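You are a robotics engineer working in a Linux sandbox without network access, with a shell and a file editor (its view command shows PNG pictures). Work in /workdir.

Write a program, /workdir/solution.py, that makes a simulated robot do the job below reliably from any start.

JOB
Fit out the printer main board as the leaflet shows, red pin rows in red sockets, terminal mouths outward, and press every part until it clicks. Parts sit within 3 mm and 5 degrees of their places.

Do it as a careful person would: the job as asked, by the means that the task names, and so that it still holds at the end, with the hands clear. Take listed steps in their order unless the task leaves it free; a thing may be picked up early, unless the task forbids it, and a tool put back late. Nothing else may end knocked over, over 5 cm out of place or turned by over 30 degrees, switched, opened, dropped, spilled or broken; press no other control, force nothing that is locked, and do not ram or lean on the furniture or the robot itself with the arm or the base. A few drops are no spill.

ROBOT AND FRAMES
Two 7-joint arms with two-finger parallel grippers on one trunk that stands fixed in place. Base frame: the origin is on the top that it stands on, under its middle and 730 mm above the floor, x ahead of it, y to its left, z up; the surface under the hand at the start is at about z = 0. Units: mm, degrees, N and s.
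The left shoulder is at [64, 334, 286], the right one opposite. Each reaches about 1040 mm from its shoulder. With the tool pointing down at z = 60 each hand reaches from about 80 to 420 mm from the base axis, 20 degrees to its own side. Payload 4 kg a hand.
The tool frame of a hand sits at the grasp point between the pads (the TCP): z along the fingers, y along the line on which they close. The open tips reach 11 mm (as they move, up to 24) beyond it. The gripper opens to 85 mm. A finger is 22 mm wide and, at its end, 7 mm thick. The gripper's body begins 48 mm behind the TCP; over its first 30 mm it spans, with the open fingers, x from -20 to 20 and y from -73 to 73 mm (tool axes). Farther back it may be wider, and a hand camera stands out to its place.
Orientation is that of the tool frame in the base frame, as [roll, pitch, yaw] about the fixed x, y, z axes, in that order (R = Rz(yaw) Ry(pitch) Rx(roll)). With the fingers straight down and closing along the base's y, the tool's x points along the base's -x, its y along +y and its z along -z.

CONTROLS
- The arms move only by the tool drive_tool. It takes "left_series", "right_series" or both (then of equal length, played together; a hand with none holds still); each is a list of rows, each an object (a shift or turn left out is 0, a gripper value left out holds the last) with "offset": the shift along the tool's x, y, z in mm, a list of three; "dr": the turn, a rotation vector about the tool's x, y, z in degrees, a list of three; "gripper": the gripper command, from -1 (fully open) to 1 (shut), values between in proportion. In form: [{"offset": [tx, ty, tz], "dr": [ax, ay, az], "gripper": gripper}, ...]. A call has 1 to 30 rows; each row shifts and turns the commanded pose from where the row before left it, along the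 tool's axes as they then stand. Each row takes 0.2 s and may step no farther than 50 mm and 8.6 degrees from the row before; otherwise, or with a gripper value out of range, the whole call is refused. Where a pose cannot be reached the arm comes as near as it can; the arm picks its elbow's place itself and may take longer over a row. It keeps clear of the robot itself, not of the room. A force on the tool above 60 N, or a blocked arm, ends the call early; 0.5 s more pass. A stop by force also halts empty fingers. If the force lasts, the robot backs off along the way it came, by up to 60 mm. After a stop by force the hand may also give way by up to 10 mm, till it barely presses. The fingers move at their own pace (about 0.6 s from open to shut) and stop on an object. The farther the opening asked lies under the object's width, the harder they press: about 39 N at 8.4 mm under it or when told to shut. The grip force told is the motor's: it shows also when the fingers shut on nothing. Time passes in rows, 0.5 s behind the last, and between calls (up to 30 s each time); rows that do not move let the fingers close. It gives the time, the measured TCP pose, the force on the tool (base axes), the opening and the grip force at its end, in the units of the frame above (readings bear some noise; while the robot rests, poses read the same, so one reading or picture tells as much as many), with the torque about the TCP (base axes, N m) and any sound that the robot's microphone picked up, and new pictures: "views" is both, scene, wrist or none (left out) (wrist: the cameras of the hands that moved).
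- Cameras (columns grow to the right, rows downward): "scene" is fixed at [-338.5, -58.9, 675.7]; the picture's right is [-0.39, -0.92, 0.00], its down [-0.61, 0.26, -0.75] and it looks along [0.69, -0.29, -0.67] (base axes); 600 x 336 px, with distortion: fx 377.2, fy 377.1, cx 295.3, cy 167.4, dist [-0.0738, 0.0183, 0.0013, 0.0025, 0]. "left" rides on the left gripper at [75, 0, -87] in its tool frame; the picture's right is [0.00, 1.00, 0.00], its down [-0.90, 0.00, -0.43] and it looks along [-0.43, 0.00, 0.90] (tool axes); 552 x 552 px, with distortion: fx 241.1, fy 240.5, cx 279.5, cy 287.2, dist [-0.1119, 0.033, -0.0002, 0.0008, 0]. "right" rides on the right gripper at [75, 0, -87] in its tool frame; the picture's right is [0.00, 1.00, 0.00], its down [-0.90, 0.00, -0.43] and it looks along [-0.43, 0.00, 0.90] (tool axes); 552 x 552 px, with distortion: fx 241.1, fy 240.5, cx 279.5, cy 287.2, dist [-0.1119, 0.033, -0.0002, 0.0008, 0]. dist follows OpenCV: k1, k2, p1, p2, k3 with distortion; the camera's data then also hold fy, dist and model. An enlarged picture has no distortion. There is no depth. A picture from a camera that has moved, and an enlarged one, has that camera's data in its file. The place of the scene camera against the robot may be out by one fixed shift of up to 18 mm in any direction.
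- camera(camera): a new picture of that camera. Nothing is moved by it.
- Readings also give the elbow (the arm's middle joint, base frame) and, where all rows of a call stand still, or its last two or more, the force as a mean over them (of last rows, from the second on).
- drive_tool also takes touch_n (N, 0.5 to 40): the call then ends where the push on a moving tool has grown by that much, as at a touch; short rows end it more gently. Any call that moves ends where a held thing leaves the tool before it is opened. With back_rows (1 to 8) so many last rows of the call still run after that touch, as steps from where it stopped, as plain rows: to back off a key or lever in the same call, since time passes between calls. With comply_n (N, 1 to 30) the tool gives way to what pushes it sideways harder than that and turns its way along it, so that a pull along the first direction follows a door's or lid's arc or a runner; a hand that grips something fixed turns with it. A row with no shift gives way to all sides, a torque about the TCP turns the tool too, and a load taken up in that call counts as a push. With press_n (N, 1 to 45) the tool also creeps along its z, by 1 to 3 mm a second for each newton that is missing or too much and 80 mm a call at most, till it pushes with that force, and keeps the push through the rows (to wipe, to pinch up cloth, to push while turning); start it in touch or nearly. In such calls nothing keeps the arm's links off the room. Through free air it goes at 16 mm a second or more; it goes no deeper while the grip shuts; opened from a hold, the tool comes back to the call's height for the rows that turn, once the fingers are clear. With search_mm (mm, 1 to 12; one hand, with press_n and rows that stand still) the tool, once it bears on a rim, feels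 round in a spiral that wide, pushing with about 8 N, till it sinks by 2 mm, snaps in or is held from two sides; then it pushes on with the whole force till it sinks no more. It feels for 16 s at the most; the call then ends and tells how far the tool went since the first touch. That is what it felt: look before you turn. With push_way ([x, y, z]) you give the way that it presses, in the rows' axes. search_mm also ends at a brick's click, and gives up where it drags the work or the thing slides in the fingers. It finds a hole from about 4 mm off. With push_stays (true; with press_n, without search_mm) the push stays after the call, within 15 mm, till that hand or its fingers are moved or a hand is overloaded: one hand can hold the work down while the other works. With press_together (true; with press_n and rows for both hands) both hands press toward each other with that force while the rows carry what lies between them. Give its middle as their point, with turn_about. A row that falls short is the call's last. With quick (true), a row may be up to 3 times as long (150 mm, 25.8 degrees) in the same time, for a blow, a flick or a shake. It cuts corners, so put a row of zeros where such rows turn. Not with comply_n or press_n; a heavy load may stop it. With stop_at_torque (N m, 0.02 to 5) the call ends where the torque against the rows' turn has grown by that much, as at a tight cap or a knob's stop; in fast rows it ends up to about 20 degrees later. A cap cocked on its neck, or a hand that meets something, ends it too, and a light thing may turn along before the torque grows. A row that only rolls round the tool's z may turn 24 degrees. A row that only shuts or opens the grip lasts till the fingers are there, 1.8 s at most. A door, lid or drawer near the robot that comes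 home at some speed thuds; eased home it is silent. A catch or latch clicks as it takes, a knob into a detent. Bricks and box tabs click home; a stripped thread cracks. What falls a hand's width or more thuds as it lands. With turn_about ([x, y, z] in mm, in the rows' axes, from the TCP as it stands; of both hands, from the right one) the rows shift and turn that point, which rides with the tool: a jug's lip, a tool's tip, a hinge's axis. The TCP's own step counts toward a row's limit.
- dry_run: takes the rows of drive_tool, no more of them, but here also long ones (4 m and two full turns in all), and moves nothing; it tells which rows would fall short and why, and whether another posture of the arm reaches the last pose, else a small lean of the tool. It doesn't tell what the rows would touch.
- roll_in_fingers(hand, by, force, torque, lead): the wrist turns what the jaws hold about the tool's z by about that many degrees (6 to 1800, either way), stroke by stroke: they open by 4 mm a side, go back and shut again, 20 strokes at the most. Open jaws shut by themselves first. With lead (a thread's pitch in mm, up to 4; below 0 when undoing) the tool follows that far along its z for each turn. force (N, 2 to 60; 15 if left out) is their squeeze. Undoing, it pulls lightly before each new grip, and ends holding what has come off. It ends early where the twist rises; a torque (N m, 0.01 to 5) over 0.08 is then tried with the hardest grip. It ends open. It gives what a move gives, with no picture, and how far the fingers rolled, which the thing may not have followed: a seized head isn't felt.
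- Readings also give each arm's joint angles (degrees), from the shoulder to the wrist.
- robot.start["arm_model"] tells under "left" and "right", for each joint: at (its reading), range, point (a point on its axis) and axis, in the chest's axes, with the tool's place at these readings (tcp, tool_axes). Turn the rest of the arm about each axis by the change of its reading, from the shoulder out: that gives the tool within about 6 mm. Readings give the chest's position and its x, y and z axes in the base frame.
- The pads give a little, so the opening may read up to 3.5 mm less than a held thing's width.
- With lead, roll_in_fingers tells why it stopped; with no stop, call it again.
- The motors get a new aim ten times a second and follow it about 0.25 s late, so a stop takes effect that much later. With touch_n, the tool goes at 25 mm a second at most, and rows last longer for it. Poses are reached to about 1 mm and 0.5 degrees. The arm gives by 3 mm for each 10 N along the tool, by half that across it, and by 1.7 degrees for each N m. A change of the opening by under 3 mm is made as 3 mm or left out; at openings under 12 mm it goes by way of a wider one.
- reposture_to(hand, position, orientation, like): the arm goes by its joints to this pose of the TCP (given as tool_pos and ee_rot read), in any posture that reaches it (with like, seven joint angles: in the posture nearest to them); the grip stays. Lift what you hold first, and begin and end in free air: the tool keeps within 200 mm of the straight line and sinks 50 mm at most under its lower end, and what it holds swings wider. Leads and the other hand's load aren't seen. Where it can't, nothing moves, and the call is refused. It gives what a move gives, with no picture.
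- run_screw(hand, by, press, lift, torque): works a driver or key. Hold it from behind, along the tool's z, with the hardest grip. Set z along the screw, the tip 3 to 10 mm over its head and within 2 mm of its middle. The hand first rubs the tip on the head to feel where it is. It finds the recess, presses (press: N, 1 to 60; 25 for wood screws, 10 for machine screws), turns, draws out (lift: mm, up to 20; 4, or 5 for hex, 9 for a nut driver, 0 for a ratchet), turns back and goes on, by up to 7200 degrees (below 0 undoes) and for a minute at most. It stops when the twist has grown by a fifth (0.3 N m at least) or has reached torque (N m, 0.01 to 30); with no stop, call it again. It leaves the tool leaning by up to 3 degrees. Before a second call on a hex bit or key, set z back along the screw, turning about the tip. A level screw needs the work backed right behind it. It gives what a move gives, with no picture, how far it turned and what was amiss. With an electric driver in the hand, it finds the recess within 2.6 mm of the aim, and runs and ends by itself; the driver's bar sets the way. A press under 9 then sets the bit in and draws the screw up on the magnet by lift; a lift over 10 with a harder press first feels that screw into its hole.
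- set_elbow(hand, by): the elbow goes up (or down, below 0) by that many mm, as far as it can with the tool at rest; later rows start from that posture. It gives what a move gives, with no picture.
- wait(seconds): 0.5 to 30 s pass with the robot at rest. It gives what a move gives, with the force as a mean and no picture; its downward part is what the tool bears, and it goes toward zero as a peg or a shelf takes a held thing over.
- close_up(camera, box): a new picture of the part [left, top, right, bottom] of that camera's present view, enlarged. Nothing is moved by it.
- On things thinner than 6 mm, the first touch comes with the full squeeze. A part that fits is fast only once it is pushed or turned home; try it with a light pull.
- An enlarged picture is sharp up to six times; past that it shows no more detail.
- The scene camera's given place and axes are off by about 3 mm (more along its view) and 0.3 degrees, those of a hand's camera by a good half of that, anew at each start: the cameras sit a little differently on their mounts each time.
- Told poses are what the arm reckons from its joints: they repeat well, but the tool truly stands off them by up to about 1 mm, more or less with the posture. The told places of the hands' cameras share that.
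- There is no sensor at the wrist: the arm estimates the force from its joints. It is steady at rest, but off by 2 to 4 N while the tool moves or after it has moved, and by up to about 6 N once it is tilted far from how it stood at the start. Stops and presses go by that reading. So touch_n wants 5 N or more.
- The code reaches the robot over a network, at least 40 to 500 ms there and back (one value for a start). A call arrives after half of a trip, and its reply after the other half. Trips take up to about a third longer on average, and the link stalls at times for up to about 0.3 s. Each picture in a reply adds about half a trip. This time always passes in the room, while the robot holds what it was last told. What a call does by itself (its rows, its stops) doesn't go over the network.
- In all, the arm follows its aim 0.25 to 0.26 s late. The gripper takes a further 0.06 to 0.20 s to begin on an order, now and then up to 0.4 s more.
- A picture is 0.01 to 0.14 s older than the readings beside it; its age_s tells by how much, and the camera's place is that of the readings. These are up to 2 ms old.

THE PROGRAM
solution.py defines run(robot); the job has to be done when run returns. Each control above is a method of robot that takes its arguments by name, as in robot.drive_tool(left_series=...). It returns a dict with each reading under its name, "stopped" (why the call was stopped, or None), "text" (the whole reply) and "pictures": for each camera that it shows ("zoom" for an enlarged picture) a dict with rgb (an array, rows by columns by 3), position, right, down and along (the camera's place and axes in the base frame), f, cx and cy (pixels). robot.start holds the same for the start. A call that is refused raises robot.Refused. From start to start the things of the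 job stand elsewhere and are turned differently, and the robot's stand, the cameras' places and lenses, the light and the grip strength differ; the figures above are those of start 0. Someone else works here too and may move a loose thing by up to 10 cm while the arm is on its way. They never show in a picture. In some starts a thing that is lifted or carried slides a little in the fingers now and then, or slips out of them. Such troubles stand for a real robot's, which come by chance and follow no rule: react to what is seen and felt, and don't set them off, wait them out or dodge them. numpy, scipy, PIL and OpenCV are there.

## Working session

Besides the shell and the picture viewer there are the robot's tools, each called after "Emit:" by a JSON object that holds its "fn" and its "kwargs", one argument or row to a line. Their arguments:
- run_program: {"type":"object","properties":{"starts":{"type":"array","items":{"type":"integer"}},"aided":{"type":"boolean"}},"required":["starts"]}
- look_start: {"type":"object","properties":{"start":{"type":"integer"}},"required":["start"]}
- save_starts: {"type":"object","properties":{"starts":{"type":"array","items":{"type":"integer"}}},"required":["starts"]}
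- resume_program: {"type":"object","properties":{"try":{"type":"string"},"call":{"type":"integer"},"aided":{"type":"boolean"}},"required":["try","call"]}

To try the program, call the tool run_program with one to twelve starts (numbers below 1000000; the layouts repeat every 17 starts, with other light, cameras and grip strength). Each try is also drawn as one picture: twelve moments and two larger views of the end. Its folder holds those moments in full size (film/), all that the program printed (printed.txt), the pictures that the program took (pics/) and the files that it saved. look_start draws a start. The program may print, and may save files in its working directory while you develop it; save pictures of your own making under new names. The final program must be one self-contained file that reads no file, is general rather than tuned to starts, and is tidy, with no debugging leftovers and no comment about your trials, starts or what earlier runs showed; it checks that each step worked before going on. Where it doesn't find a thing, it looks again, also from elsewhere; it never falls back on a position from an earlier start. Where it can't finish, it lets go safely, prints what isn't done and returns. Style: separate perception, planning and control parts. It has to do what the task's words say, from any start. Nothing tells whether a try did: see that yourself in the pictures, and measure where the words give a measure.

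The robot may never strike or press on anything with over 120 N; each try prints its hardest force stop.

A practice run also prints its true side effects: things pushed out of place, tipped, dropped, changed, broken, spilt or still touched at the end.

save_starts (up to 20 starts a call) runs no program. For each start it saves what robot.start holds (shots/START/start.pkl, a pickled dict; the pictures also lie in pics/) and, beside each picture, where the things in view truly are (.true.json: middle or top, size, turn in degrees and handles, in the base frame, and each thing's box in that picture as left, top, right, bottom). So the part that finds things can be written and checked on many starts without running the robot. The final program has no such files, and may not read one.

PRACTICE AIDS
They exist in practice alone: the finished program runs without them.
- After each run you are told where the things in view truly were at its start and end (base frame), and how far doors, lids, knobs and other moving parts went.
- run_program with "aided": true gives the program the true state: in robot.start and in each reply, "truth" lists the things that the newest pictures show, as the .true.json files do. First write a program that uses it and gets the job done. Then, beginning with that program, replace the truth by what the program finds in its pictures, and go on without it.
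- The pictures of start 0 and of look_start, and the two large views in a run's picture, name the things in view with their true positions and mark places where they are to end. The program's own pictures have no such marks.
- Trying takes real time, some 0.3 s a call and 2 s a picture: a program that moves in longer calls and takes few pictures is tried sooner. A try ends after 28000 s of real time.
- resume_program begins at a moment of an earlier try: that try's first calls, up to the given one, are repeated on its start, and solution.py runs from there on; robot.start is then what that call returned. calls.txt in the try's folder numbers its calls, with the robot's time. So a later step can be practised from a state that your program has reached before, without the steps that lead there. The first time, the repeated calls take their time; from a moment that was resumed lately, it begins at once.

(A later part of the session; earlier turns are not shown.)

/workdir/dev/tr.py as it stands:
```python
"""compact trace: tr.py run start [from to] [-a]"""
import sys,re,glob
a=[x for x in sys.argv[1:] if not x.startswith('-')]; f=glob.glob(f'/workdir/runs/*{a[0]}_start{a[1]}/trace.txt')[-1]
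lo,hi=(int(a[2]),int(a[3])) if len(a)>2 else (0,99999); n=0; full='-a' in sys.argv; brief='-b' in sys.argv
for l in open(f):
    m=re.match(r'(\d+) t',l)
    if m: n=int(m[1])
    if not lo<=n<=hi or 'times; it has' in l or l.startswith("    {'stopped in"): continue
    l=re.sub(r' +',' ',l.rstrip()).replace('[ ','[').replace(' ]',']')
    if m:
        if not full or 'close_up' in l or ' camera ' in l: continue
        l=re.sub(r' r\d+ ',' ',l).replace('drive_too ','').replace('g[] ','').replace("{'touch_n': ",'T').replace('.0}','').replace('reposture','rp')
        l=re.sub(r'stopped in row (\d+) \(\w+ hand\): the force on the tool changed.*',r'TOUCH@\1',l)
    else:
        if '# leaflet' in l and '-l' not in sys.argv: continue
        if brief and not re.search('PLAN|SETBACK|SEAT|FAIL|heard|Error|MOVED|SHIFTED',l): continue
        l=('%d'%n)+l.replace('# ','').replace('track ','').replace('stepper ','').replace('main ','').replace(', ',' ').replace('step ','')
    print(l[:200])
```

```bash
cd /workdir; python3 dev/tr.py 024 26 222 277 -a -l | cut -c1-130; python3 dev/tr.py 024 26 381 398 -a -l | cut -c1-130
```

```text
222 t546.3 l 25 rows [0.67 -0.07 24.99] T6 -> p[266.2 -217.9 63.7] F[0.1 0. 1.3] gap 12.9 TOUCH@23
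223 t547.6 l 3 rows [0.13 -0.01 5.] -> p[266.4 -218.1 63.5] F[-0.1 1.1 8.7] gap 12.9
224 t548.9 l 3 rows [-0.09 -0.18 5.] -> p[266.4 -218.3 63.4] F[-1. 3.7 16.1] gap 12.9
225 t550.2 l 3 rows [-0.71 -0.48 5.02] -> p[266.4 -218.4 63.3] F[-1.6 5.2 23.5] gap 12.9
226 t551.5 l 3 rows [-1.08 -0.64 5.03] -> p[266.1 -218.2 62.] F[-1.9 4.8 28.3] gap 12.9
226 {'heard': 'snap'}
227 t553.6 l 7 rows [2.16 1.46 -18.36] -> p[266.2 -218.4 62.1] F[0.8 -2.4 1.5] gap 12.9
228 t554.9 l 1 rows [0 0 0] g[0.37] -> p[266.1 -217.1 61.] F[1. 0. 1.1] gap 26.7
229 t556.4 l 4 rows [-0.83 0.08 -30.62] -> p[266.3 -217.5 92.5] F[1.4 -0.2 0.2] gap 26.7
230 board m 0.79 s 0.49 [0.02 -0.13 -0.16] [0.1 0.2 -0.0] err [-0.11 0.18 -0.76] tilt 0/0 pre [-0.05 0.35 -0.6] tilt 0/0
230 driver m 0.91 s 0.78 [0.26 0.04 0.3] [0.2 -1.1 0.1] err [-0.15 0.09 -0.47] tilt 1/0 pre [-0.18 0.12 -0.76] tilt 0/0
230 rel [0.26 0.04 0.3] [0.2 -1.1 0.1] aside 0.28
230 SEAT driver True
231 {'taken': ''}
231 leaflet 0.96 ref 0.72
231 PLAN driver driver t104 l w20 s90 -14>-14 [114 14] c23.8 [140. 46. 19.] 2s
232 t563.6 rp l -> p[135.5 -65. 119.5] F[0.1 -1.2 0.9] gap 26.7
233 t564.8 rp l -> p[135.2 -65.5 80.8] F[0.4 -1.6 1.1] gap 26.7
234 driver m 0.90 s 0.83 [-0.03 0.68 0.24] [0.1 0.2 -0.1] err [-0.38 -0.89 0.09] tilt 104/104 pre [-0.88 -0.39 0.14] tilt 104/104
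235 t566.1 l 1 rows [0.16 0.62 -0.04] T9 -> p[135.3 -65.6 80.9] F[0.6 -1.7 1.] gap 26.7
236 t568.8 l 10 rows [9.81 -0.03 38.78] T9 -> p[135.9 -66.5 40.5] F[-0.2 -0.6 0.6] gap 26.7
237 t569.9 l 1 rows [0 0 0] g[1.0] -> p[135.8 -66.4 40.4] F[0.3 -0.7 1.1] gap 20.5
238 t571.8 l 6 rows [-9.82 0.03 -38.82] -> p[136.5 -66. 81.] F[1.1 -1.1 -0.5] gap 20.5
239 t574.2 rp l -> p[103.8 -75.7 80.1] F[0. -0.1 0.2] gap 20.5
240 driver m 0.86 s 0.73 [0.03 0.43 -0.4] [0.2 -0.0 -0.7] err [-1.33 -0.83 0.11] tilt 104/104 pre [-0.83 -0.58 -0.01] tilt 104/104
241 t575.6 l 1 rows [0.07 0.01 -0.01] T9 -> p[103.7 -75.5 80.2] F[0.1 -0.1 0.2] gap 20.5
242 t578.1 l 9 rows [8.46 0. 32.93] T9 -> p[103.4 -75.1 46.2] F[0.5 -0.2 0.8] gap 20.5
243 t580.8 l 14 rows [3.48 0. 13.56] T6 -> p[102.9 -75.2 40.2] F[0. -0.4 0.8] gap 20.5 TOUCH@10
244 t582.5 l 1 rows [0 0 0] g[0.35] -> p[102.9 -75.3 40.2] F[-0.2 -0.8 0.4] gap 27.1
245 t584.4 l 6 rows [-10.06 0. -39.17] -> p[103.1 -75.2 80.2] F[1.9 -0.4 0.3] gap 27.1
246 driver m 0.91 s 0.87 [0.06 0.27 0.16] [0.2 0.0 -0.1] err [-0.74 -0.62 0.16] tilt 104/104 pre [-0.83 -0.35 0.14] tilt 104/104
247 {'taken': ''}
247 leaflet 0.99 ref 0.72
247 PLAN driver driver t104 l w20 s45 59>-33 [225 77] c14.7 [123. 17. 19.] 2s
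248 t593.0 rp l -> p[84. -141.6 121.8] F[0.7 -0.3 1.5] gap 27.1
249 t596.7 rp l -> p[215.4 -71.3 111.9] F[0.6 -0.3 0.6] gap 27.1
250 t600.7 rp l -> p[115.7 -80.2 75.7] F[-1. -0.6 -1.7] gap 27.1
251 driver m 0.93 s 0.91 [-0.09 -1.21 -0.71] [-0.1 0.1 -0.0] err [-1.01 0.75 0.25] tilt 104/104 pre [-0.74 -0.62 0.14] tilt 104/10
252 t602.2 l 1 rows [0.5 1.29 0.63] T9 -> p[115.6 -79.2 75.5] F[-1.4 -1.1 -0.3] gap 27.1
253 t604.9 l 10 rows [-34.38 0.01 20.44] T9 -> p[115.7 -78.9 35.7] F[1.1 0.7 -0.3] gap 27.1
254 t606.2 l 1 rows [0 0 0] g[1.0] -> p[115.8 -78.8 36.4] F[0.2 -0.4 -0.4] gap 20.5
255 t607.9 l 5 rows [34.25 -0.01 -20.37] -> p[115.7 -78.6 76.8] F[-1. 0.5 -0.9] gap 20.5
256 t612.3 rp l -> p[167.2 -99.8 119.7] F[0.1 0.4 0.1] gap 20.5
257 t616.2 rp l -> p[217.4 -119.3 80.] F[-1. 0.7 0.5] gap 20.5
258 driver m 0.88 s 0.72 [0.27 -0.47 -0.31] [-0.3 -0.3 0.4] err [-1.17 1.56 0.06] tilt 12/13 pre [-0.81 1.9 0.32] tilt 12/13
259 t617.5 l 1 rows [0.06 -0.05 0.05] T9 -> p[217. -119.5 80.4] F[0.9 0.9 0.4] gap 20.5
260 t620.0 l 9 rows [18.52 0. 28.51] T9 -> p[216.7 -119.5 45.1] F[-0.1 0. 0.1] gap 20.5
261 t622.8 l 14 rows [7.62 0. 11.74] T6 -> p[216.7 -120.1 40.4] F[-1.4 0.6 1.1] gap 20.5 TOUCH@10
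262 t623.9 l 1 rows [0 0 0] g[0.35] -> p[217.9 -119.9 40.2] F[-1. 0.1 0.1] gap 27.1
263 t625.6 l 5 rows [-21.57 0. -33.21] -> p[217. -119.2 79.7] F[0.4 -0.4 -0.1] gap 27.1
264 driver m 0.95 s 0.89 [2.0 0.24 -0.18] [0.0 0.1 0.5] err [-1.1 1.43 -0.18] tilt 0/0 pre [-1.69 3.38 0.] tilt 0/0
265 {'taken': ''}
265 leaflet 0.98 ref 0.72
265 PLAN driver driver t0 l w13 s0 -0>0 board c2.4 [224. 77. 23.] 0s
266 t629.6 rp l -> p[215.6 -115.3 120.2] F[0.2 -0.4 -0.3] gap 27.1
267 t634.2 rp l -> p[215.9 -113. 120.1] F[0.9 -1.4 -0.6] gap 27.1
268 t639.0 rp l -> p[214.2 -107.3 80.2] F[0.4 -0.9 1.5] gap 27.1
269 driver m 0.93 s 0.90 [1.86 -0.05 -0.09] [0.1 0.1 -0.0] err [-0.83 -0.41 -0.09] tilt 0/0 pre [-1.1 1.43 0.] tilt 0/0
270 t640.6 l 1 rows [1.91 0.09 0.07] T9 -> p[214.7 -108.9 80.1] F[0.1 -0.8 0.9] gap 27.1
271 t642.9 l 8 rows [0.03 0.05 30.] T9 -> p[214.8 -108.5 49.5] F[0.6 -1.1 0.2] gap 27.1
272 t644.0 l 1 rows [0 0 0] g[1.0] -> p[214.8 -108.6 49.6] F[0.5 -1.3 0.4] gap 12.9
273 t645.5 l 4 rows [-0.03 -0.05 -30.09] -> p[214.8 -108.7 79.9] F[0.5 -0.6 -0.1] gap 12.9
274 t647.2 rp l -> p[248. -170.9 119.3] F[0.6 0.2 0.1] gap 12.9
275 t648.9 rp l -> p[282.8 -235.1 92.1] F[0.6 0.2 0.1] gap 12.9
276 board m 0.41 s 0.04 FAIL [0.59 -0.99 -0.12] [0.1 -0.5 -0.1] err [-15.59 -14.82 -0.89] tilt 1/0 pre [-15.11 -13.82 -0.76] tilt 
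276 SETBACK the board is not where it was
277 t650.5 l 1 rows [0 0 0] g[1.0] -> p[282.5 -234.9 92.3] F[1.1 -0.1 0.7] gap 12.9
381 {'taken': ''}
381 leaflet 0.96 ref 0.72
381 PLAN driver driver t104 l ROUGH tl12 w30 s110 -12>-12 [166 89] c38.4 [103. 137. 7.] 2s
382 t873.7 rp l -> p[180.1 12.3 119.3] F[0.5 -1. 0.5] gap 27.7
383 t874.9 rp l -> p[180.3 12.4 77.2] F[1.1 0. 1.1] gap 27.7
384 t876.0 l 1 rows [0 0 0] g[0.15] -> p[180.1 12. 78.4] F[1. 1.2 1.3] gap 35.6
385 driver m 0.94 s 0.79 [-0.09 -0.29 0.02] [-0.1 0.0 0.0] err [-1.07 0.41 0.22] tilt 104/104 pre [-0.99 0.16 0.14] tilt 104/104
386 t877.4 l 1 rows [-0.1 0.26 -0.03] T9 -> p[180. 11.9 78.3] F[1.3 0.3 0.8] gap 35.6
387 t880.7 l 13 rows [-0.02 0.07 50.] T9 -> p[174.2 20.4 29.4] F[-0.1 -0.2 0.] gap 35.6
388 t882.0 l 1 rows [0 0 0] g[1.0] -> p[174.3 20.3 29.9] F[0. -0.5 1.3] gap 20.8
389 t884.1 l 7 rows [0.02 -0.07 -49.98] -> p[180.3 12.2 78.5] F[0.6 0.3 -1.9] gap 20.8
390 t886.0 rp l -> p[182.7 -67.4 81.2] F[0.5 -0.5 -1.1] gap 20.8
391 t886.9 l 1 rows [-0. 0. 0.] T9 -> p[182.6 -67.1 81.1] F[0.4 -0.6 -0.9] gap 20.8
392 t889.4 l 9 rows [0. 0. 34.] T9 -> p[176.9 -63.4 47.6] F[0.1 -0.5 1.2] gap 20.8
393 t892.1 l 14 rows [0. -2.91 13.69] T6 -> p[177.1 -63.1 42.1] F[-0.2 -0.7 0.6] gap 20.8 TOUCH@10
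394 t893.2 l 1 rows [0 0 0] g[0.16] -> p[177.1 -63.1 42.] F[-0.2 -0.8 0.5] gap 35.3
395 t895.0 l 5 rows [-0. -0. -39.84] -> p[183.4 -67.9 81.7] F[0.3 -0.4 1.1] gap 35.3
396 driver m 0.94 s 0.86 [-0.09 -0.75 0.23] [-2.4 0.0 -0.5] err [-1.41 -0.26 0.17] tilt 104/104 pre [-1.07 -0.4 0.14] tilt 104/104
397 {'taken': ''}
397 LEAFLET MOVED 0.04 ref 0.72 [294. 172. 0.] [341. 164. 0.] 9.000000000000146
397 PLAN driver driver t104 l w20 s105 1>1 [154 84] c23.0 [164. 79. 19.] 1s
398 t901.7 l 1 rows [0 0 0] g[0.38] -> p[183.3 -67.5 81.3] F[0.2 -0.4 0.9] gap 26.4
```

View /workdir/runs/024_start26/film.png

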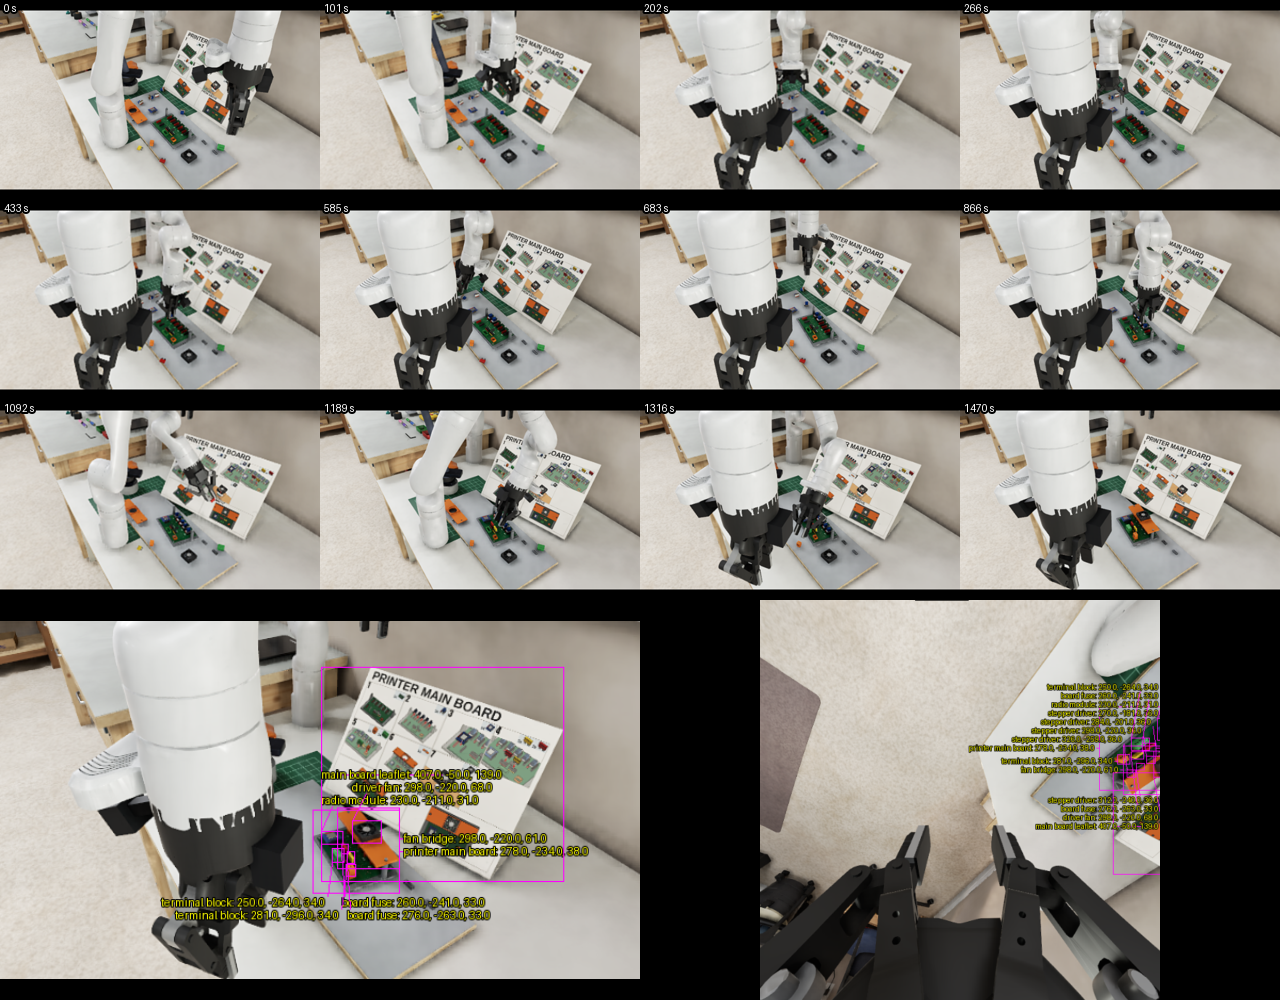

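```bash
cd /workdir && wc -l src/*.py && ls dev | head -100 && ls runs | tail -30
```

```text
    95 src/00_head.py
    88 src/05_boxes.py
    79 src/07_shape.py
    67 src/10_robot.py
   134 src/12_parts.py
   110 src/20_view.py
   306 src/25_fit.py
   298 src/27_find.py
   127 src/30_world.py
    70 src/40_kin.py
   189 src/45_motion.py
    56 src/47_sight.py
   184 src/50_grips.py
   349 src/55_plan.py
   177 src/60_arm.py
    86 src/65_crew.py
   161 src/70_scout.py
   283 src/80_handler.py
    83 src/90_job.py
  2942 total
__pycache__
a.txt
b.txt
b3_0.pkl
b3_7.pkl
board.pkl
board2.pkl
build.py
cal.pkl
cal_0.pkl
cal_8.pkl
cat0.py
col.pkl
collect.py
dbg.py
dim2.py
dim_bridge.pkl
dim_driver.pkl
dim_fan.pkl
dim_green.pkl
dim_orange.pkl
dim_radio.pkl
dim_red.pkl
dim_yellow.pkl
dims.py
e1.py
e2.py
e3.py
e4.py
e5.py
e6.py
e7.py
e8.py
e9.py
ed.py
explore.py
fake.py
go.py
go0.sh
kp.py
lib.py
loc_0.pkl
loc_8.pkl
log.py
m_board.py
m_board2.py
m_board3.py
m_parts.py
m_parts2.py
mk2.py
mkworld.py
mon.sh
mon.txt
o.png
o1.png
pl_a.txt
poses.pkl
probe1.py
rep0.py
see0.py
sheet.py
snaps.py
src_bak1
src_bak2
src_bak3
src_bak4
src_bak5
src_bak6
src_bak7
src_bak8
st.py
t1.py
t10.py
t11.py
t12.py
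t13.py
t14.py
t15.py
t16.py
t17.py
t18.py
t19.py
t2.py
t20.py
t21.py
t22.py
t23.py
t24.py
t25.py
t26.py
t27.py
t28.py
t29.py
t3.py
t30.py
t31.py
t32.py
t33.py
t34.py
t35.py
022_start3
022_start4
022_start5
022_start6
022_start7
022_start9
023_start17
023_start18
023_start19
023_start20
023_start21
023_start22
023_start24
023_start28
023_start30
023_start31
023_start32
023_start33
024_start1
024_start23
024_start25
024_start26
024_start27
024_start28
024_start29
024_start32
024_start45
024_start47
024_start49
024_start50
```

```bash
cd /workdir && cat src/00_head.py src/05_boxes.py src/07_shape.py src/10_robot.py src/12_parts.py
```

```text
"""Fit out the printer main board as its leaflet shows."""
import contextlib
import functools
import heapq
import itertools

import cv2
import numpy as np
from scipy.spatial.transform import Rotation

# ======================================================================
# Geometry
# ======================================================================

X, Y, Z = np.eye(3)


def unit(v):
    v = np.asarray(v, float)
    return v / np.maximum(np.linalg.norm(v, axis=-1, keepdims=True), 1e-12)


def turn(axis, degrees):
    """Rotation matrix about an axis."""
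    return Rotation.from_rotvec(unit(axis) * np.radians(degrees)).as_matrix()


def turns(index, radians):
    """Stack of rotation matrices about one coordinate axis."""
    c, s = np.cos(radians), np.sin(radians)
    a, b = (index + 1) % 3, (index + 2) % 3
    R = np.zeros(np.shape(radians) + (3, 3))
    R[..., index, index] = 1
    R[..., a, a], R[..., a, b], R[..., b, a], R[..., b, b] = c, -s, s, c
    return R


def frame(R=None, p=(0, 0, 0)):
    """Homogeneous transform from a rotation and a place."""
    T = np.eye(4)
    if R is not None:
        T[:3, :3] = R
    T[:3, 3] = p
    return T


def shift(x=0.0, y=0.0, z=0.0):
    return frame(p=(x, y, z))


def inverse(T):
    return frame(T[:3, :3].T, -T[:3, :3].T @ T[:3, 3])


def apply(T, points):
    return np.asarray(points, float) @ T[:3, :3].T + T[:3, 3]


def moved(T, by):
    """The pose T, shifted in the base frame."""
    return frame(T[:3, :3], T[:3, 3] + by)


def angle_between(Ta, Tb):
    c = (np.trace(Ta[:3, :3].T @ Tb[:3, :3]) - 1) / 2
    return float(np.degrees(np.arccos(np.clip(c, -1, 1))))


def distance_between(Ta, Tb):
    return float(np.linalg.norm(Ta[:3, 3] - Tb[:3, 3]))


def blend(Ta, Tb, share):
    """The pose a share of the way from Ta to Tb."""
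    vec = Rotation.from_matrix(Ta[:3, :3].T @ Tb[:3, :3]).as_rotvec()
    R = Ta[:3, :3] @ Rotation.from_rotvec(vec * share).as_matrix()
    return frame(R, Ta[:3, 3] + (Tb[:3, 3] - Ta[:3, 3]) * share)


def aligning(a, b):
    """The least rotation that takes direction a to direction b."""
    a, b = unit(a), unit(b)
    axis = np.cross(a, b)
    if np.linalg.norm(axis) < 1e-9:
        if a @ b > 0:
            return np.eye(3)
        axis = np.cross(a, X if abs(a[0]) < 0.9 else Y)
    return turn(axis, np.degrees(np.arccos(np.clip(a @ b, -1, 1))))


def pointing_down(yaw, lean=0.0):
    """Tool orientation: fingers down, camera toward the yaw, leaning about the closing line."""
    return turn(Z, yaw) @ turn(X, 180) @ turn(Y, lean)


class Boxes:
    """A set of oriented boxes: middles, rotations and half sizes."""

    def __init__(self, middle=(), rotation=(), half=()):
        self.middle = np.asarray(middle, float).reshape(-1, 3)
        self.rotation = np.asarray(rotation, float).reshape(-1, 3, 3)
        self.half = np.asarray(half, float).reshape(-1, 3)

    @classmethod
    def spanning(cls, spans):
        """From rows of (x0, x1, y0, y1, z0, z1)."""
        s = np.sort(np.asarray(spans, float).reshape(-1, 3, 2), axis=2)
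        return cls(s.mean(axis=2), np.tile(np.eye(3), (len(s), 1, 1)), (s[:, :, 1] - s[:, :, 0]) / 2)

    @classmethod
    def column(cls, x, y, radius, z0, z1):
        """Four crossed boxes that cover an upright cylinder."""
        half = [radius, radius * np.sin(np.pi / 8), (z1 - z0) / 2]
        return cls([[x, y, (z0 + z1) / 2]] * 4, turns(2, np.arange(4) * np.pi / 4), [half] * 4)

    def __len__(self):
        return len(self.middle)

    def __add__(self, other):
        return Boxes(np.vstack([self.middle, other.middle]), np.vstack([self.rotation, other.rotation]),
                     np.vstack([self.half, other.half]))

    def __getitem__(self, which):
        return Boxes(self.middle[which], self.rotation[which], self.half[which])

    def at(self, T):
        """The boxes carried to a pose, or to each of a stack of poses."""
        T = np.asarray(T).reshape(-1, 1, 4, 4)
        R = T[..., :3, :3]
        middle = (R @ self.middle[..., None])[..., 0] + T[..., :3, 3]
        return Boxes(middle, R @ self.rotation, np.tile(self.half, (len(T), 1)))

    def grown(self, by):
        return Boxes(self.middle, self.rotation, self.half + by)

    def corners(self):
        signs = np.array(list(itertools.product((-1, 1), repeat=3)))
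        local = signs[None] * self.half[:, None]
        return (local @ self.rotation.transpose(0, 2, 1) + self.middle[:, None]).reshape(-1, 3)

    def distances(self, points):
        """Distance of each point to each box (zero inside)."""
        points = np.reshape(points, (-1, 3))
        local = (points[None] - self.middle[:, None]) @ self.rotation
        return np.linalg.norm(np.maximum(np.abs(local) - self.half[:, None], 0), axis=2).T

    def clearances(self, other, far=20.0):
        """For each of these boxes, its least gap to the others (below 0 if they overlap), up to far."""
        result = np.full(len(self), float(far))
        if not len(other) or not len(self):
            return result
        reach = np.linalg.norm(self.half, axis=1)
        i, j = np.nonzero(other.distances(self.middle) < reach[:, None] + far)
        if not len(i):
            return result
        back = self.rotation[i].transpose(0, 2, 1)
        R = back @ other.rotation[j]
        t = (back @ (other.middle[j] - self.middle[i])[..., None])[..., 0]
        a, b, size = self.half[i], other.half[j], np.abs(R)
        gap = np.maximum((np.abs(t) - a - (size @ b[..., None])[..., 0]).max(axis=1),
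                         (np.abs(t[:, None] @ R) - a[:, None] @ size - b[:, None])[:, 0].max(axis=1))
        n, p = [1, 2, 0], [2, 0, 1]
        cross = (np.abs(t[:, p, None] * R[:, n] - t[:, n, None] * R[:, p])
                 - a[:, n, None] * size[:, p] - a[:, p, None] * size[:, n]
                 - b[:, None, n] * size[:, :, p] - b[:, None, p] * size[:, :, n])
        length = np.sqrt(np.maximum(1 - R ** 2, 0))
        cross = np.where(length > 0.02, cross / np.maximum(length, 0.02), -np.inf)
        np.minimum.at(result, i, np.maximum(gap, cross.max(axis=(1, 2))))
        return result

    def entries(self, origin, directions):
        """Where rays origin + t * direction enter each box: t (inf if they miss), rays by boxes."""
        start = ((origin - self.middle)[:, None] @ self.rotation)
        way = directions[None] @ self.rotation
        with np.errstate(divide="ignore", invalid="ignore"):
            step = 1 / np.where(np.abs(way) < 1e-9, 1e-9, way)
        centre, spread = -start * step, np.abs(step) * self.half[:, None]
        near, far = centre - spread, centre + spread
        near = np.maximum(np.maximum(near[..., 0], near[..., 1]), near[..., 2])
        far = np.minimum(np.minimum(far[..., 0], far[..., 1]), far[..., 2])
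        return np.where((near < far) & (near > 0), near, np.inf).T


OPEN = -1
RED, ORANGE, YELLOW, GOLD, LIME, GREEN, BLUE, NAVY, BLACK, GREY, WHITE = range(11)


def spread_directions(count):
    """Directions spread evenly over the sphere."""
    z = 1 - (2 * np.arange(count) + 1) / count
    around = np.arange(count) * np.pi * (3 - np.sqrt(5))
    return np.stack([np.sqrt(1 - z ** 2) * np.cos(around), np.sqrt(1 - z ** 2) * np.sin(around), z], axis=1)


DIRECTIONS = spread_directions(150)


class Shape:
    """A rigid thing made of coloured boxes, with sample points on its edges and faces.

    A piece is (colour, x0, x1, y0, y1, z0, z1); the edges of vague pieces are not looked for.
    """

    def __init__(self, sharp, vague=(), spacing=1.0, skin_points=560):
        pieces, self.skin_points = list(sharp) + list(vague), skin_points
        self.colours = np.array([piece[0] for piece in pieces])
        self.boxes = Boxes.spanning([piece[1:] for piece in pieces])
        corners = self.boxes.corners()
        self.low, self.high = corners.min(axis=0), corners.max(axis=0)
        self.middle = (self.low + self.high) / 2
        self.radius = float(np.linalg.norm(corners - self.middle, axis=1).max())
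        self.sample_edges(len(sharp), spacing)

    def colour_at(self, points):
        """The colour of the piece that holds each point, or OPEN."""
        inside = self.boxes.distances(points) == 0
        return np.where(inside.any(axis=1), self.colours[inside.argmax(axis=1)], OPEN)

    def first_hits(self, eye, directions):
        """Range and colour of what rays from the eye meet, all in the shape's frame."""
        entries = self.boxes.entries(eye, directions)
        ranges = entries.min(axis=1)
        return ranges, np.where(np.isfinite(ranges), self.colours[entries.argmin(axis=1)], OPEN)

    def sample_edges(self, count, spacing):
        rows = []
        for box, axis, b, c in itertools.product(range(count), range(3), (-1, 1), (-1, 1)):
            n = int(round(2 * self.boxes.half[box, axis] / spacing))
            rows += [(box, axis, *np.roll([(2 * i + 1) / n - 1, b, c], axis)) for i in range(n)]
        rows = np.array(rows)
        box, axis = rows[:, 0].astype(int), rows[:, 1].astype(int)
        points = self.boxes.middle[box] + rows[:, 2:] * self.boxes.half[box]
        around = np.stack([b * np.eye(3)[(axis + 1) % 3] + c * np.eye(3)[(axis + 2) % 3]
                           for b, c in ((1, 1), (1, -1), (-1, -1), (-1, 1))], axis=1)
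        seen = self.colour_at(points[:, None] + 0.004 * around).reshape(-1, 4)
        free = seen == OPEN
        one_colour = np.where(free, 99, seen).min(axis=1) == seen.max(axis=1)
        real = free.any(axis=1) & ~((free.sum(axis=1) == 2) & one_colour)
        self.edge_points, self.edge_ways = points[real], np.eye(3)[axis[real]]
        self.edge_probes = (points + 0.03 * unit((around * free[..., None]).sum(axis=1)))[real]
        self.edge_source = rows[real]

    def skin(self):
        """Points spread over the surface: places, area vectors, colours, and from where each shows."""
        count, half = self.skin_points, self.boxes.half
        areas = np.repeat(4 * half.prod(axis=1, keepdims=True) / half, 2, axis=1).ravel()
        shares = areas ** 0.8 / np.sum(areas ** 0.8)
        face = np.searchsorted(np.cumsum(shares), (np.arange(count) + 0.5) / count)
        box, normals = face // 6, np.eye(3)[face % 6 // 2] * (face % 2 * 2 - 1)[:, None]
        steps = (np.arange(count)[:, None] * [0.8191725, 0.6710436, 0.5497005] + 0.4) % 1 * 2 - 1
        points = self.boxes.middle[box] + np.where(normals != 0, normals, steps) * half[box]
        bare = self.colour_at(points + 0.01 * normals) == OPEN
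        points, normals, colours = points[bare], normals[bare], self.colours[box[bare]]
        shows = []
        for eye in self.middle + DIRECTIONS * 12 * self.radius:
            sight = points + 0.02 * normals - eye
            hidden = self.first_hits(eye, unit(sight))[0] < np.linalg.norm(sight, axis=1)
            shows.append(~hidden | (np.sum(sight * normals, axis=1) > 0))
        return points, normals * (areas / shares / count)[face[bare], None], colours, np.array(shows)


# ======================================================================
# What is known beforehand: the robot and its cell
# ======================================================================

HANDS = ("left", "right")
FULL_OPENING = 85.0
PAD_HALF_WIDTH, PAD_LENGTH, PAD_THICKNESS = 11.0, 37.5, 7.5
CAMERA_MOUNT = frame(np.array([[0, 1, 0], [-0.9026, 0, -0.4305], [-0.4305, 0, 0.9026]]).T, (75, 0, -87.4))
BENCH = frame(turn(Z, -45))        # x runs along the wall behind the bench, y toward it
WALL_CLEAR_TO = 415.0              # the whiteboard's tray stands out to here
LEAFLET_CLEAR_AT = 295.0           # open fingers pass over the leaflet's top here
SURVEY_HEIGHT = 335.0              # the hands are well above anything on the bench here
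PARKED = {"left": frame(pointing_down(225), (250, 150, 350)), "right": frame(pointing_down(170), (230, -670, 340))}


def on_bench(u, v, z):
    return apply(BENCH, np.stack(np.broadcast_arrays(u, v, z), axis=-1))


def tip_reach(opening):
    """How far the finger tips lie beyond the TCP; the fingers swing on an arc."""
    return np.sqrt(57.15 ** 2 - (opening / 2 - 4.9) ** 2) - 32.5


def both_sides(spans):
    return spans + [(x0, x1, -y0, -y1, z0, z1) for x0, x1, y0, y1, z0, z1 in spans]


def pad_boxes(narrow, wide=None):
    """The space the pads sweep between two openings, in the tool frame."""
    wide = narrow if wide is None else wide
    tip = max(tip_reach(narrow), tip_reach(wide))
    return Boxes.spanning(both_sides([(-PAD_HALF_WIDTH, PAD_HALF_WIDTH, narrow / 2, wide / 2 + PAD_THICKNESS,
                                       tip_reach(wide) - PAD_LENGTH, tip)]))


def finger_boxes(narrow, wide=None):
    wide = narrow if wide is None else wide
    tip, inner, outer = tip_reach(narrow), narrow / 2, wide / 2
    return pad_boxes(narrow, wide) + Boxes.spanning(both_sides([
        (-7.5, 7.5, inner + 7, outer + 13.5, tip - 40, tip - 6.5),
        (-14.5, 14.5, inner, outer + 20, tip - 62, tip_reach(wide) - 36),
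        (-14.5, 14.5, inner, outer + 33, tip - 62, tip_reach(wide) - 43)]))


HAND_BODY = Boxes.spanning([
    (-20, 20, -56, 56, -75, -37), (-20, 20, -73, 73, -100, -50),
    (-38, 38, -27, 27, -260, -98), (-27, 27, -38, 38, -260, -98),
    (-56, -30, -14, 14, -123, -81), (63, 100, -15, 15, -118, -80),
    (30, 80, -46, 46, -172, -105)]).grown(4)
HAND_BALLS = np.array([(0, 0, -235, 45), (20, 0, -160, 68), (0, 0, -85, 75), (82, 0, -98, 28), (0, 0, -15, 50)], float)


def hand_boxes(narrow, wide=None):
    return finger_boxes(narrow, wide) + HAND_BODY


def cell_boxes():
    """The wall, the shelf on it with its brace, the next bench and the trunk."""
    wall = Boxes.spanning([(-1500, 1500, WALL_CLEAR_TO, 900, -100, 1500), (-1500, -295, 80, 900, 735, 1500),
                           (-1500, -335, 140, 900, 600, 735), (-1500, -335, -320, 900, -100, 350)]).at(BENCH)
    pole = Boxes.spanning([(-24, 24, -24, 24, 0, 660), (-70, 90, -90, 90, 620, 800)])
    trunk = (Boxes.column(0, 0, 50, 0, 80) + Boxes.spanning([(-100, 80, -32, 32, 76, 112)])
             + pole.at(frame(turn(Y, -14), (0, 0, 100))))
    return wall + trunk.grown(5)


# ======================================================================
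# What is known beforehand: the kit and the leaflet's steps
# ======================================================================

ANY_WAY = np.array([aligning(Z, way) @ turn(Z, spin) for way in spread_directions(130) for spin in range(0, 360, 18)])
UPRIGHT = np.array([turn(Z, spin) for spin in range(0, 360, 4)])


class Kind:
    """A kind of thing: how it looks, the room it takes, and the sides (their normals) it can lie on.

    Its origin is in the middle of its underside. Its body may be gripped, its pins may not. It looks much the
    same when turned about z by a multiple of the period; twins are the other poses that it can be mistaken in.
    Finger tips press it home on the middle of its top, unless it has other press points.
    """

    def __init__(self, name, shape, body, pins=(), marks=(), period=360, twins=(), rests=(Z,), ways=ANY_WAY, press_points=None):
        self.name, self.shape, self.marks = name, shape, marks
        self.body, self.solid = Boxes.spanning(body), Boxes.spanning(list(body) + list(pins))
        self.alike = [turn(Z, angle) for angle in range(0, 360, period)]
        self.twins, self.rests, self.ways = twins, rests, ways
        self.press_points = press_points or [shape.high * Z]


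def span(length, width, z0, z1, x=0.0, y=0.0):
    return x - length / 2, x + length / 2, y - width / 2, y + width / 2, z0, z1


def half_turn(axis, z=0.0):
    return shift(z=z) @ frame(turn(axis, 180)) @ shift(z=-z)


def pin_rows(apart):
    """The two rows of pins under a module, the red one toward -x."""
    pieces = []
    for colour, x in ((RED, -apart / 2), (BLACK, apart / 2)):
        pieces += [(colour, *span(2.4, 20.25, 6, 8.5, x)), (colour, *span(2.4, 20.25, 10.1, 10.2, x))]
        pieces += [(GOLD, *span(0.64, 0.64, 0, 11.45, x, (i - 3.5) * 2.54)) for i in range(8)]
    return pieces


def fuse(name, colour):
    pieces = [(colour, *span(18.4, 3.8, 6.6, 16.6)), (colour, *span(18.8, 5.2, 16.6, 18.9))]
    pieces += [(GREY, *span(5.35, 0.6, 0, 6.6, x)) for x in (-4.62, 4.62)]
    return Kind(name, Shape(pieces), [span(18.9, 4.2, 6.6, 16.6), span(19, 5.4, 16.6, 19)], [span(14.6, 0.7, 0, 6.6)],
                (colour,), 180, [half_turn(X, 12.75)], [turn(X, 86.6) @ Z, turn(X, -86.6) @ Z])


def terminal(name, colour, ways):
    """A terminal block, its mouths toward -y."""
    length, places = ways * 5.08 + 3.66, (np.arange(ways) - (ways - 1) / 2) * 5.08
    pieces = [(colour, *span(length, 12.65, 6.85, 20.5)), (colour, *span(length - 1.7, 9, 0, 6.85))]
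    mouths = [(BLACK, *span(3.2, 0.2, 10.8, 15.5, x, -6.33)) for x in places]
    screws = [(GREY, *span(3, 3, 20.5, 21, x)) for x in places]
    return Kind(name, Shape(pieces + mouths, screws), [span(length - 1.7, 9, 0, 7), span(length + 0.2, 13, 7, 21)], [],
                (colour,), 180, [half_turn(Z)], [Z, Y, -Y, X, -X, -Z])


def pocket_rim(outer, inner, z0, z1, x=0.0, y=0.0):
    """The four walls between an outer and an inner length and width."""
    (a, b), (da, db) = np.add(outer, inner) / 4, np.subtract(outer, inner) / 2
    return [wall for side in (-1, 1)
            for wall in (span(da, outer[1], z0, z1, x + side * a, y), span(outer[0], db, z0, z1, x, y + side * b))]


DRIVER = Kind("stepper driver",
              Shape(pin_rows(12.7) + [(WHITE, *span(15.1, 20.25, 8.5, 10.1)), (BLUE, *span(9.1, 12.95, 10.1, 22))]),
              [span(15.24, 20.32, 6, 10.1), span(9.1, 13, 10.1, 22)], [span(13.4, 18.5, 0, 11.5)],
              (BLUE, RED), rests=[Z, turn(Y, 104.4) @ Z, turn(Y, -104.4) @ Z, turn(X, 107.1) @ Z, turn(X, -107.1) @ Z, -Z])
RADIO = Kind("radio module",
             Shape(pin_rows(22.86) + [(NAVY, *span(25.7, 33.75, 8.5, 10.1)), (GREY, *span(13.9, 16.9, 10.1, 13.15, y=-0.5))]),
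             [span(25.4, 20.32, 6, 8.5), span(25.7, 34, 8.5, 10.1), span(14, 18, 10.1, 13.2)], [span(23.5, 18.5, 0, 11.5)],
             (NAVY,), rests=[Z, turn(Y, 82.6) @ Z, turn(Y, -82.6) @ Z, -Z])
RED_FUSE, YELLOW_FUSE = fuse("red fuse", RED), fuse("yellow fuse", YELLOW)
GREEN_TERMINAL, ORANGE_TERMINAL = terminal("green terminal", LIME, 4), terminal("orange terminal", ORANGE, 2)
BRIDGE = Kind("fan bridge",
              Shape([(ORANGE, *piece) for piece in [span(164, 47.9, 0, 4.8)] + pocket_rim((46.9, 46.9), (42, 42), 4.8, 9)],
                    [(GREY, *span(28, 28, -0.02, 4.82))], spacing=2),
              [span(164, 48, 0, 5)] + pocket_rim((47, 47), (41, 41), 5, 9), [], (ORANGE,), 180, ways=UPRIGHT,
              press_points=[(-55, 0, 5), (55, 0, 5)])
FAN = Kind("fan", Shape([(BLACK, *span(39.8, 39.8, 0, 13.7))], [(WHITE, *span(12, 12, 13, 13.75))], spacing=1.5),
           [span(40, 40, 0, 14)], [], (BLACK,), 90, [half_turn(X, 6.85)], [Z, X, -X, Y, -Y, -Z])

DRIVER_PLACES = [(x, 24) for x in (-48, -24, 0, 24, 48)]
RADIO_PLACE, FUSE_PLACES, GREEN_PLACE, ORANGE_PLACE = (-47, -26), [(-5, -19), (22, -19)], (8, -40), (52, -34)
POSTS = [(-75.5, 24), (75.5, 24)]


def main_board():
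    sockets = [(colour, *span(4.1, 21.7, 10, 18.5, x + side * apart / 2, y))
               for (x, y), apart in [(place, 12.7) for place in DRIVER_PLACES] + [(RADIO_PLACE, 22.86)]
               for colour, side in ((RED, -1), (BLACK, 1))]
    sockets += [(BLACK, *span(20.5, 6.8, 10, 18, *place)) for place in FUSE_PLACES]
    headers = [(LIME, *span(26.2, 12.85, 10, 18, *GREEN_PLACE)), (ORANGE, *span(16.1, 12.85, 10, 18, *ORANGE_PLACE))]
    walls = pocket_rim((26.2, 12.85), (23, 9.7), 10, 18, *GREEN_PLACE) + [headers[1][1:]]
    stripes = [(colour, *span(20.3, 2.8, 10, 10.1, x, y - 5.3)) for colour, (x, y) in zip((RED, YELLOW), FUSE_PLACES)]
    posts = [span(*size, *place) for place in POSTS for size in ((12, 12, 6, 43), (6.2, 6.2, 43, 53))]
    base, card, capacitors = span(164, 108, 0, 6), span(138, 98, 6, 10), span(104, 7, 10, 17.5, y=43)
    shape = Shape(sockets + headers + stripes + [(GREEN, *card)], [(GREY, *piece) for piece in posts + [base]], 1.5, 1500)
    return Kind("main board", shape, [piece[1:] for piece in sockets] + walls + posts + [base, card, capacitors],
                marks=(RED,), ways=UPRIGHT)


BOARD = main_board()
LEAFLET_SIZE, LEAFLET_LEAN = (420, 306), 30
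WORK_BOARD_SIZE = (520, 220, 12)
WORK_BOARD_PIECES = [span(*WORK_BOARD_SIZE[:2], 0, 12)] + [span(10, 58, 12, 21.5, x, -70) for x in (-211, -121)]
FUSE_STANDS = [span(21.6, 7.8, 12, 19.5, x, 69.3) for x in (129, 184)]
WORK_BOARD = Kind("work board", Shape([(GREY, *piece) for piece in WORK_BOARD_PIECES], spacing=20), WORK_BOARD_PIECES + FUSE_STANDS)


class Seat:
    """Where a kind of part goes on its carrier, how deep it sinks in, and the turns that are all the same.

    The tool may slant from the part's axis by so many degrees as it puts the part in. A part that meets the seat's
    mouth sinks in under a push of so many newtons. A tight seat has a neighbour toward -x that leaves just room for a pad.
    """

    def __init__(self, kind, carrier, place, depth, period=360, slant=30, entry=13, tight=False):
        self.kind, self.carrier, self.depth, self.slant, self.entry, self.tight = kind, carrier, depth, slant, entry, tight
        self.poses = [frame(turn(Z, angle), place) for angle in range(0, 360, period)]


STEPS = ([Seat(DRIVER, BOARD, (*place, 12.5), 6) for place in DRIVER_PLACES]
         + [Seat(RADIO, BOARD, (*RADIO_PLACE, 12.5), 6, entry=46)]
         + [Seat(RED_FUSE, BOARD, (*FUSE_PLACES[0], 11.4), 6.6, 180, 55, 29),
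            Seat(YELLOW_FUSE, BOARD, (*FUSE_PLACES[1], 11.4), 6.6, 180, 55, 29, tight=True)]
         + [Seat(GREEN_TERMINAL, BOARD, (*GREEN_PLACE, 11.1), 6.9), Seat(ORANGE_TERMINAL, BOARD, (*ORANGE_PLACE, 11.1), 6.9),
            Seat(BRIDGE, BOARD, (0, 24, 43), 10, 180), Seat(FAN, BRIDGE, (0, 0, 5), 4, 90)])
KIT = [seat.kind for seat in STEPS]
CUES = {NAVY: [DRIVER, RADIO], ORANGE: [BRIDGE, ORANGE_TERMINAL], YELLOW: [YELLOW_FUSE], LIME: [GREEN_TERMINAL],
        BLACK: [FAN], RED: [RED_FUSE, DRIVER, RADIO]}
```

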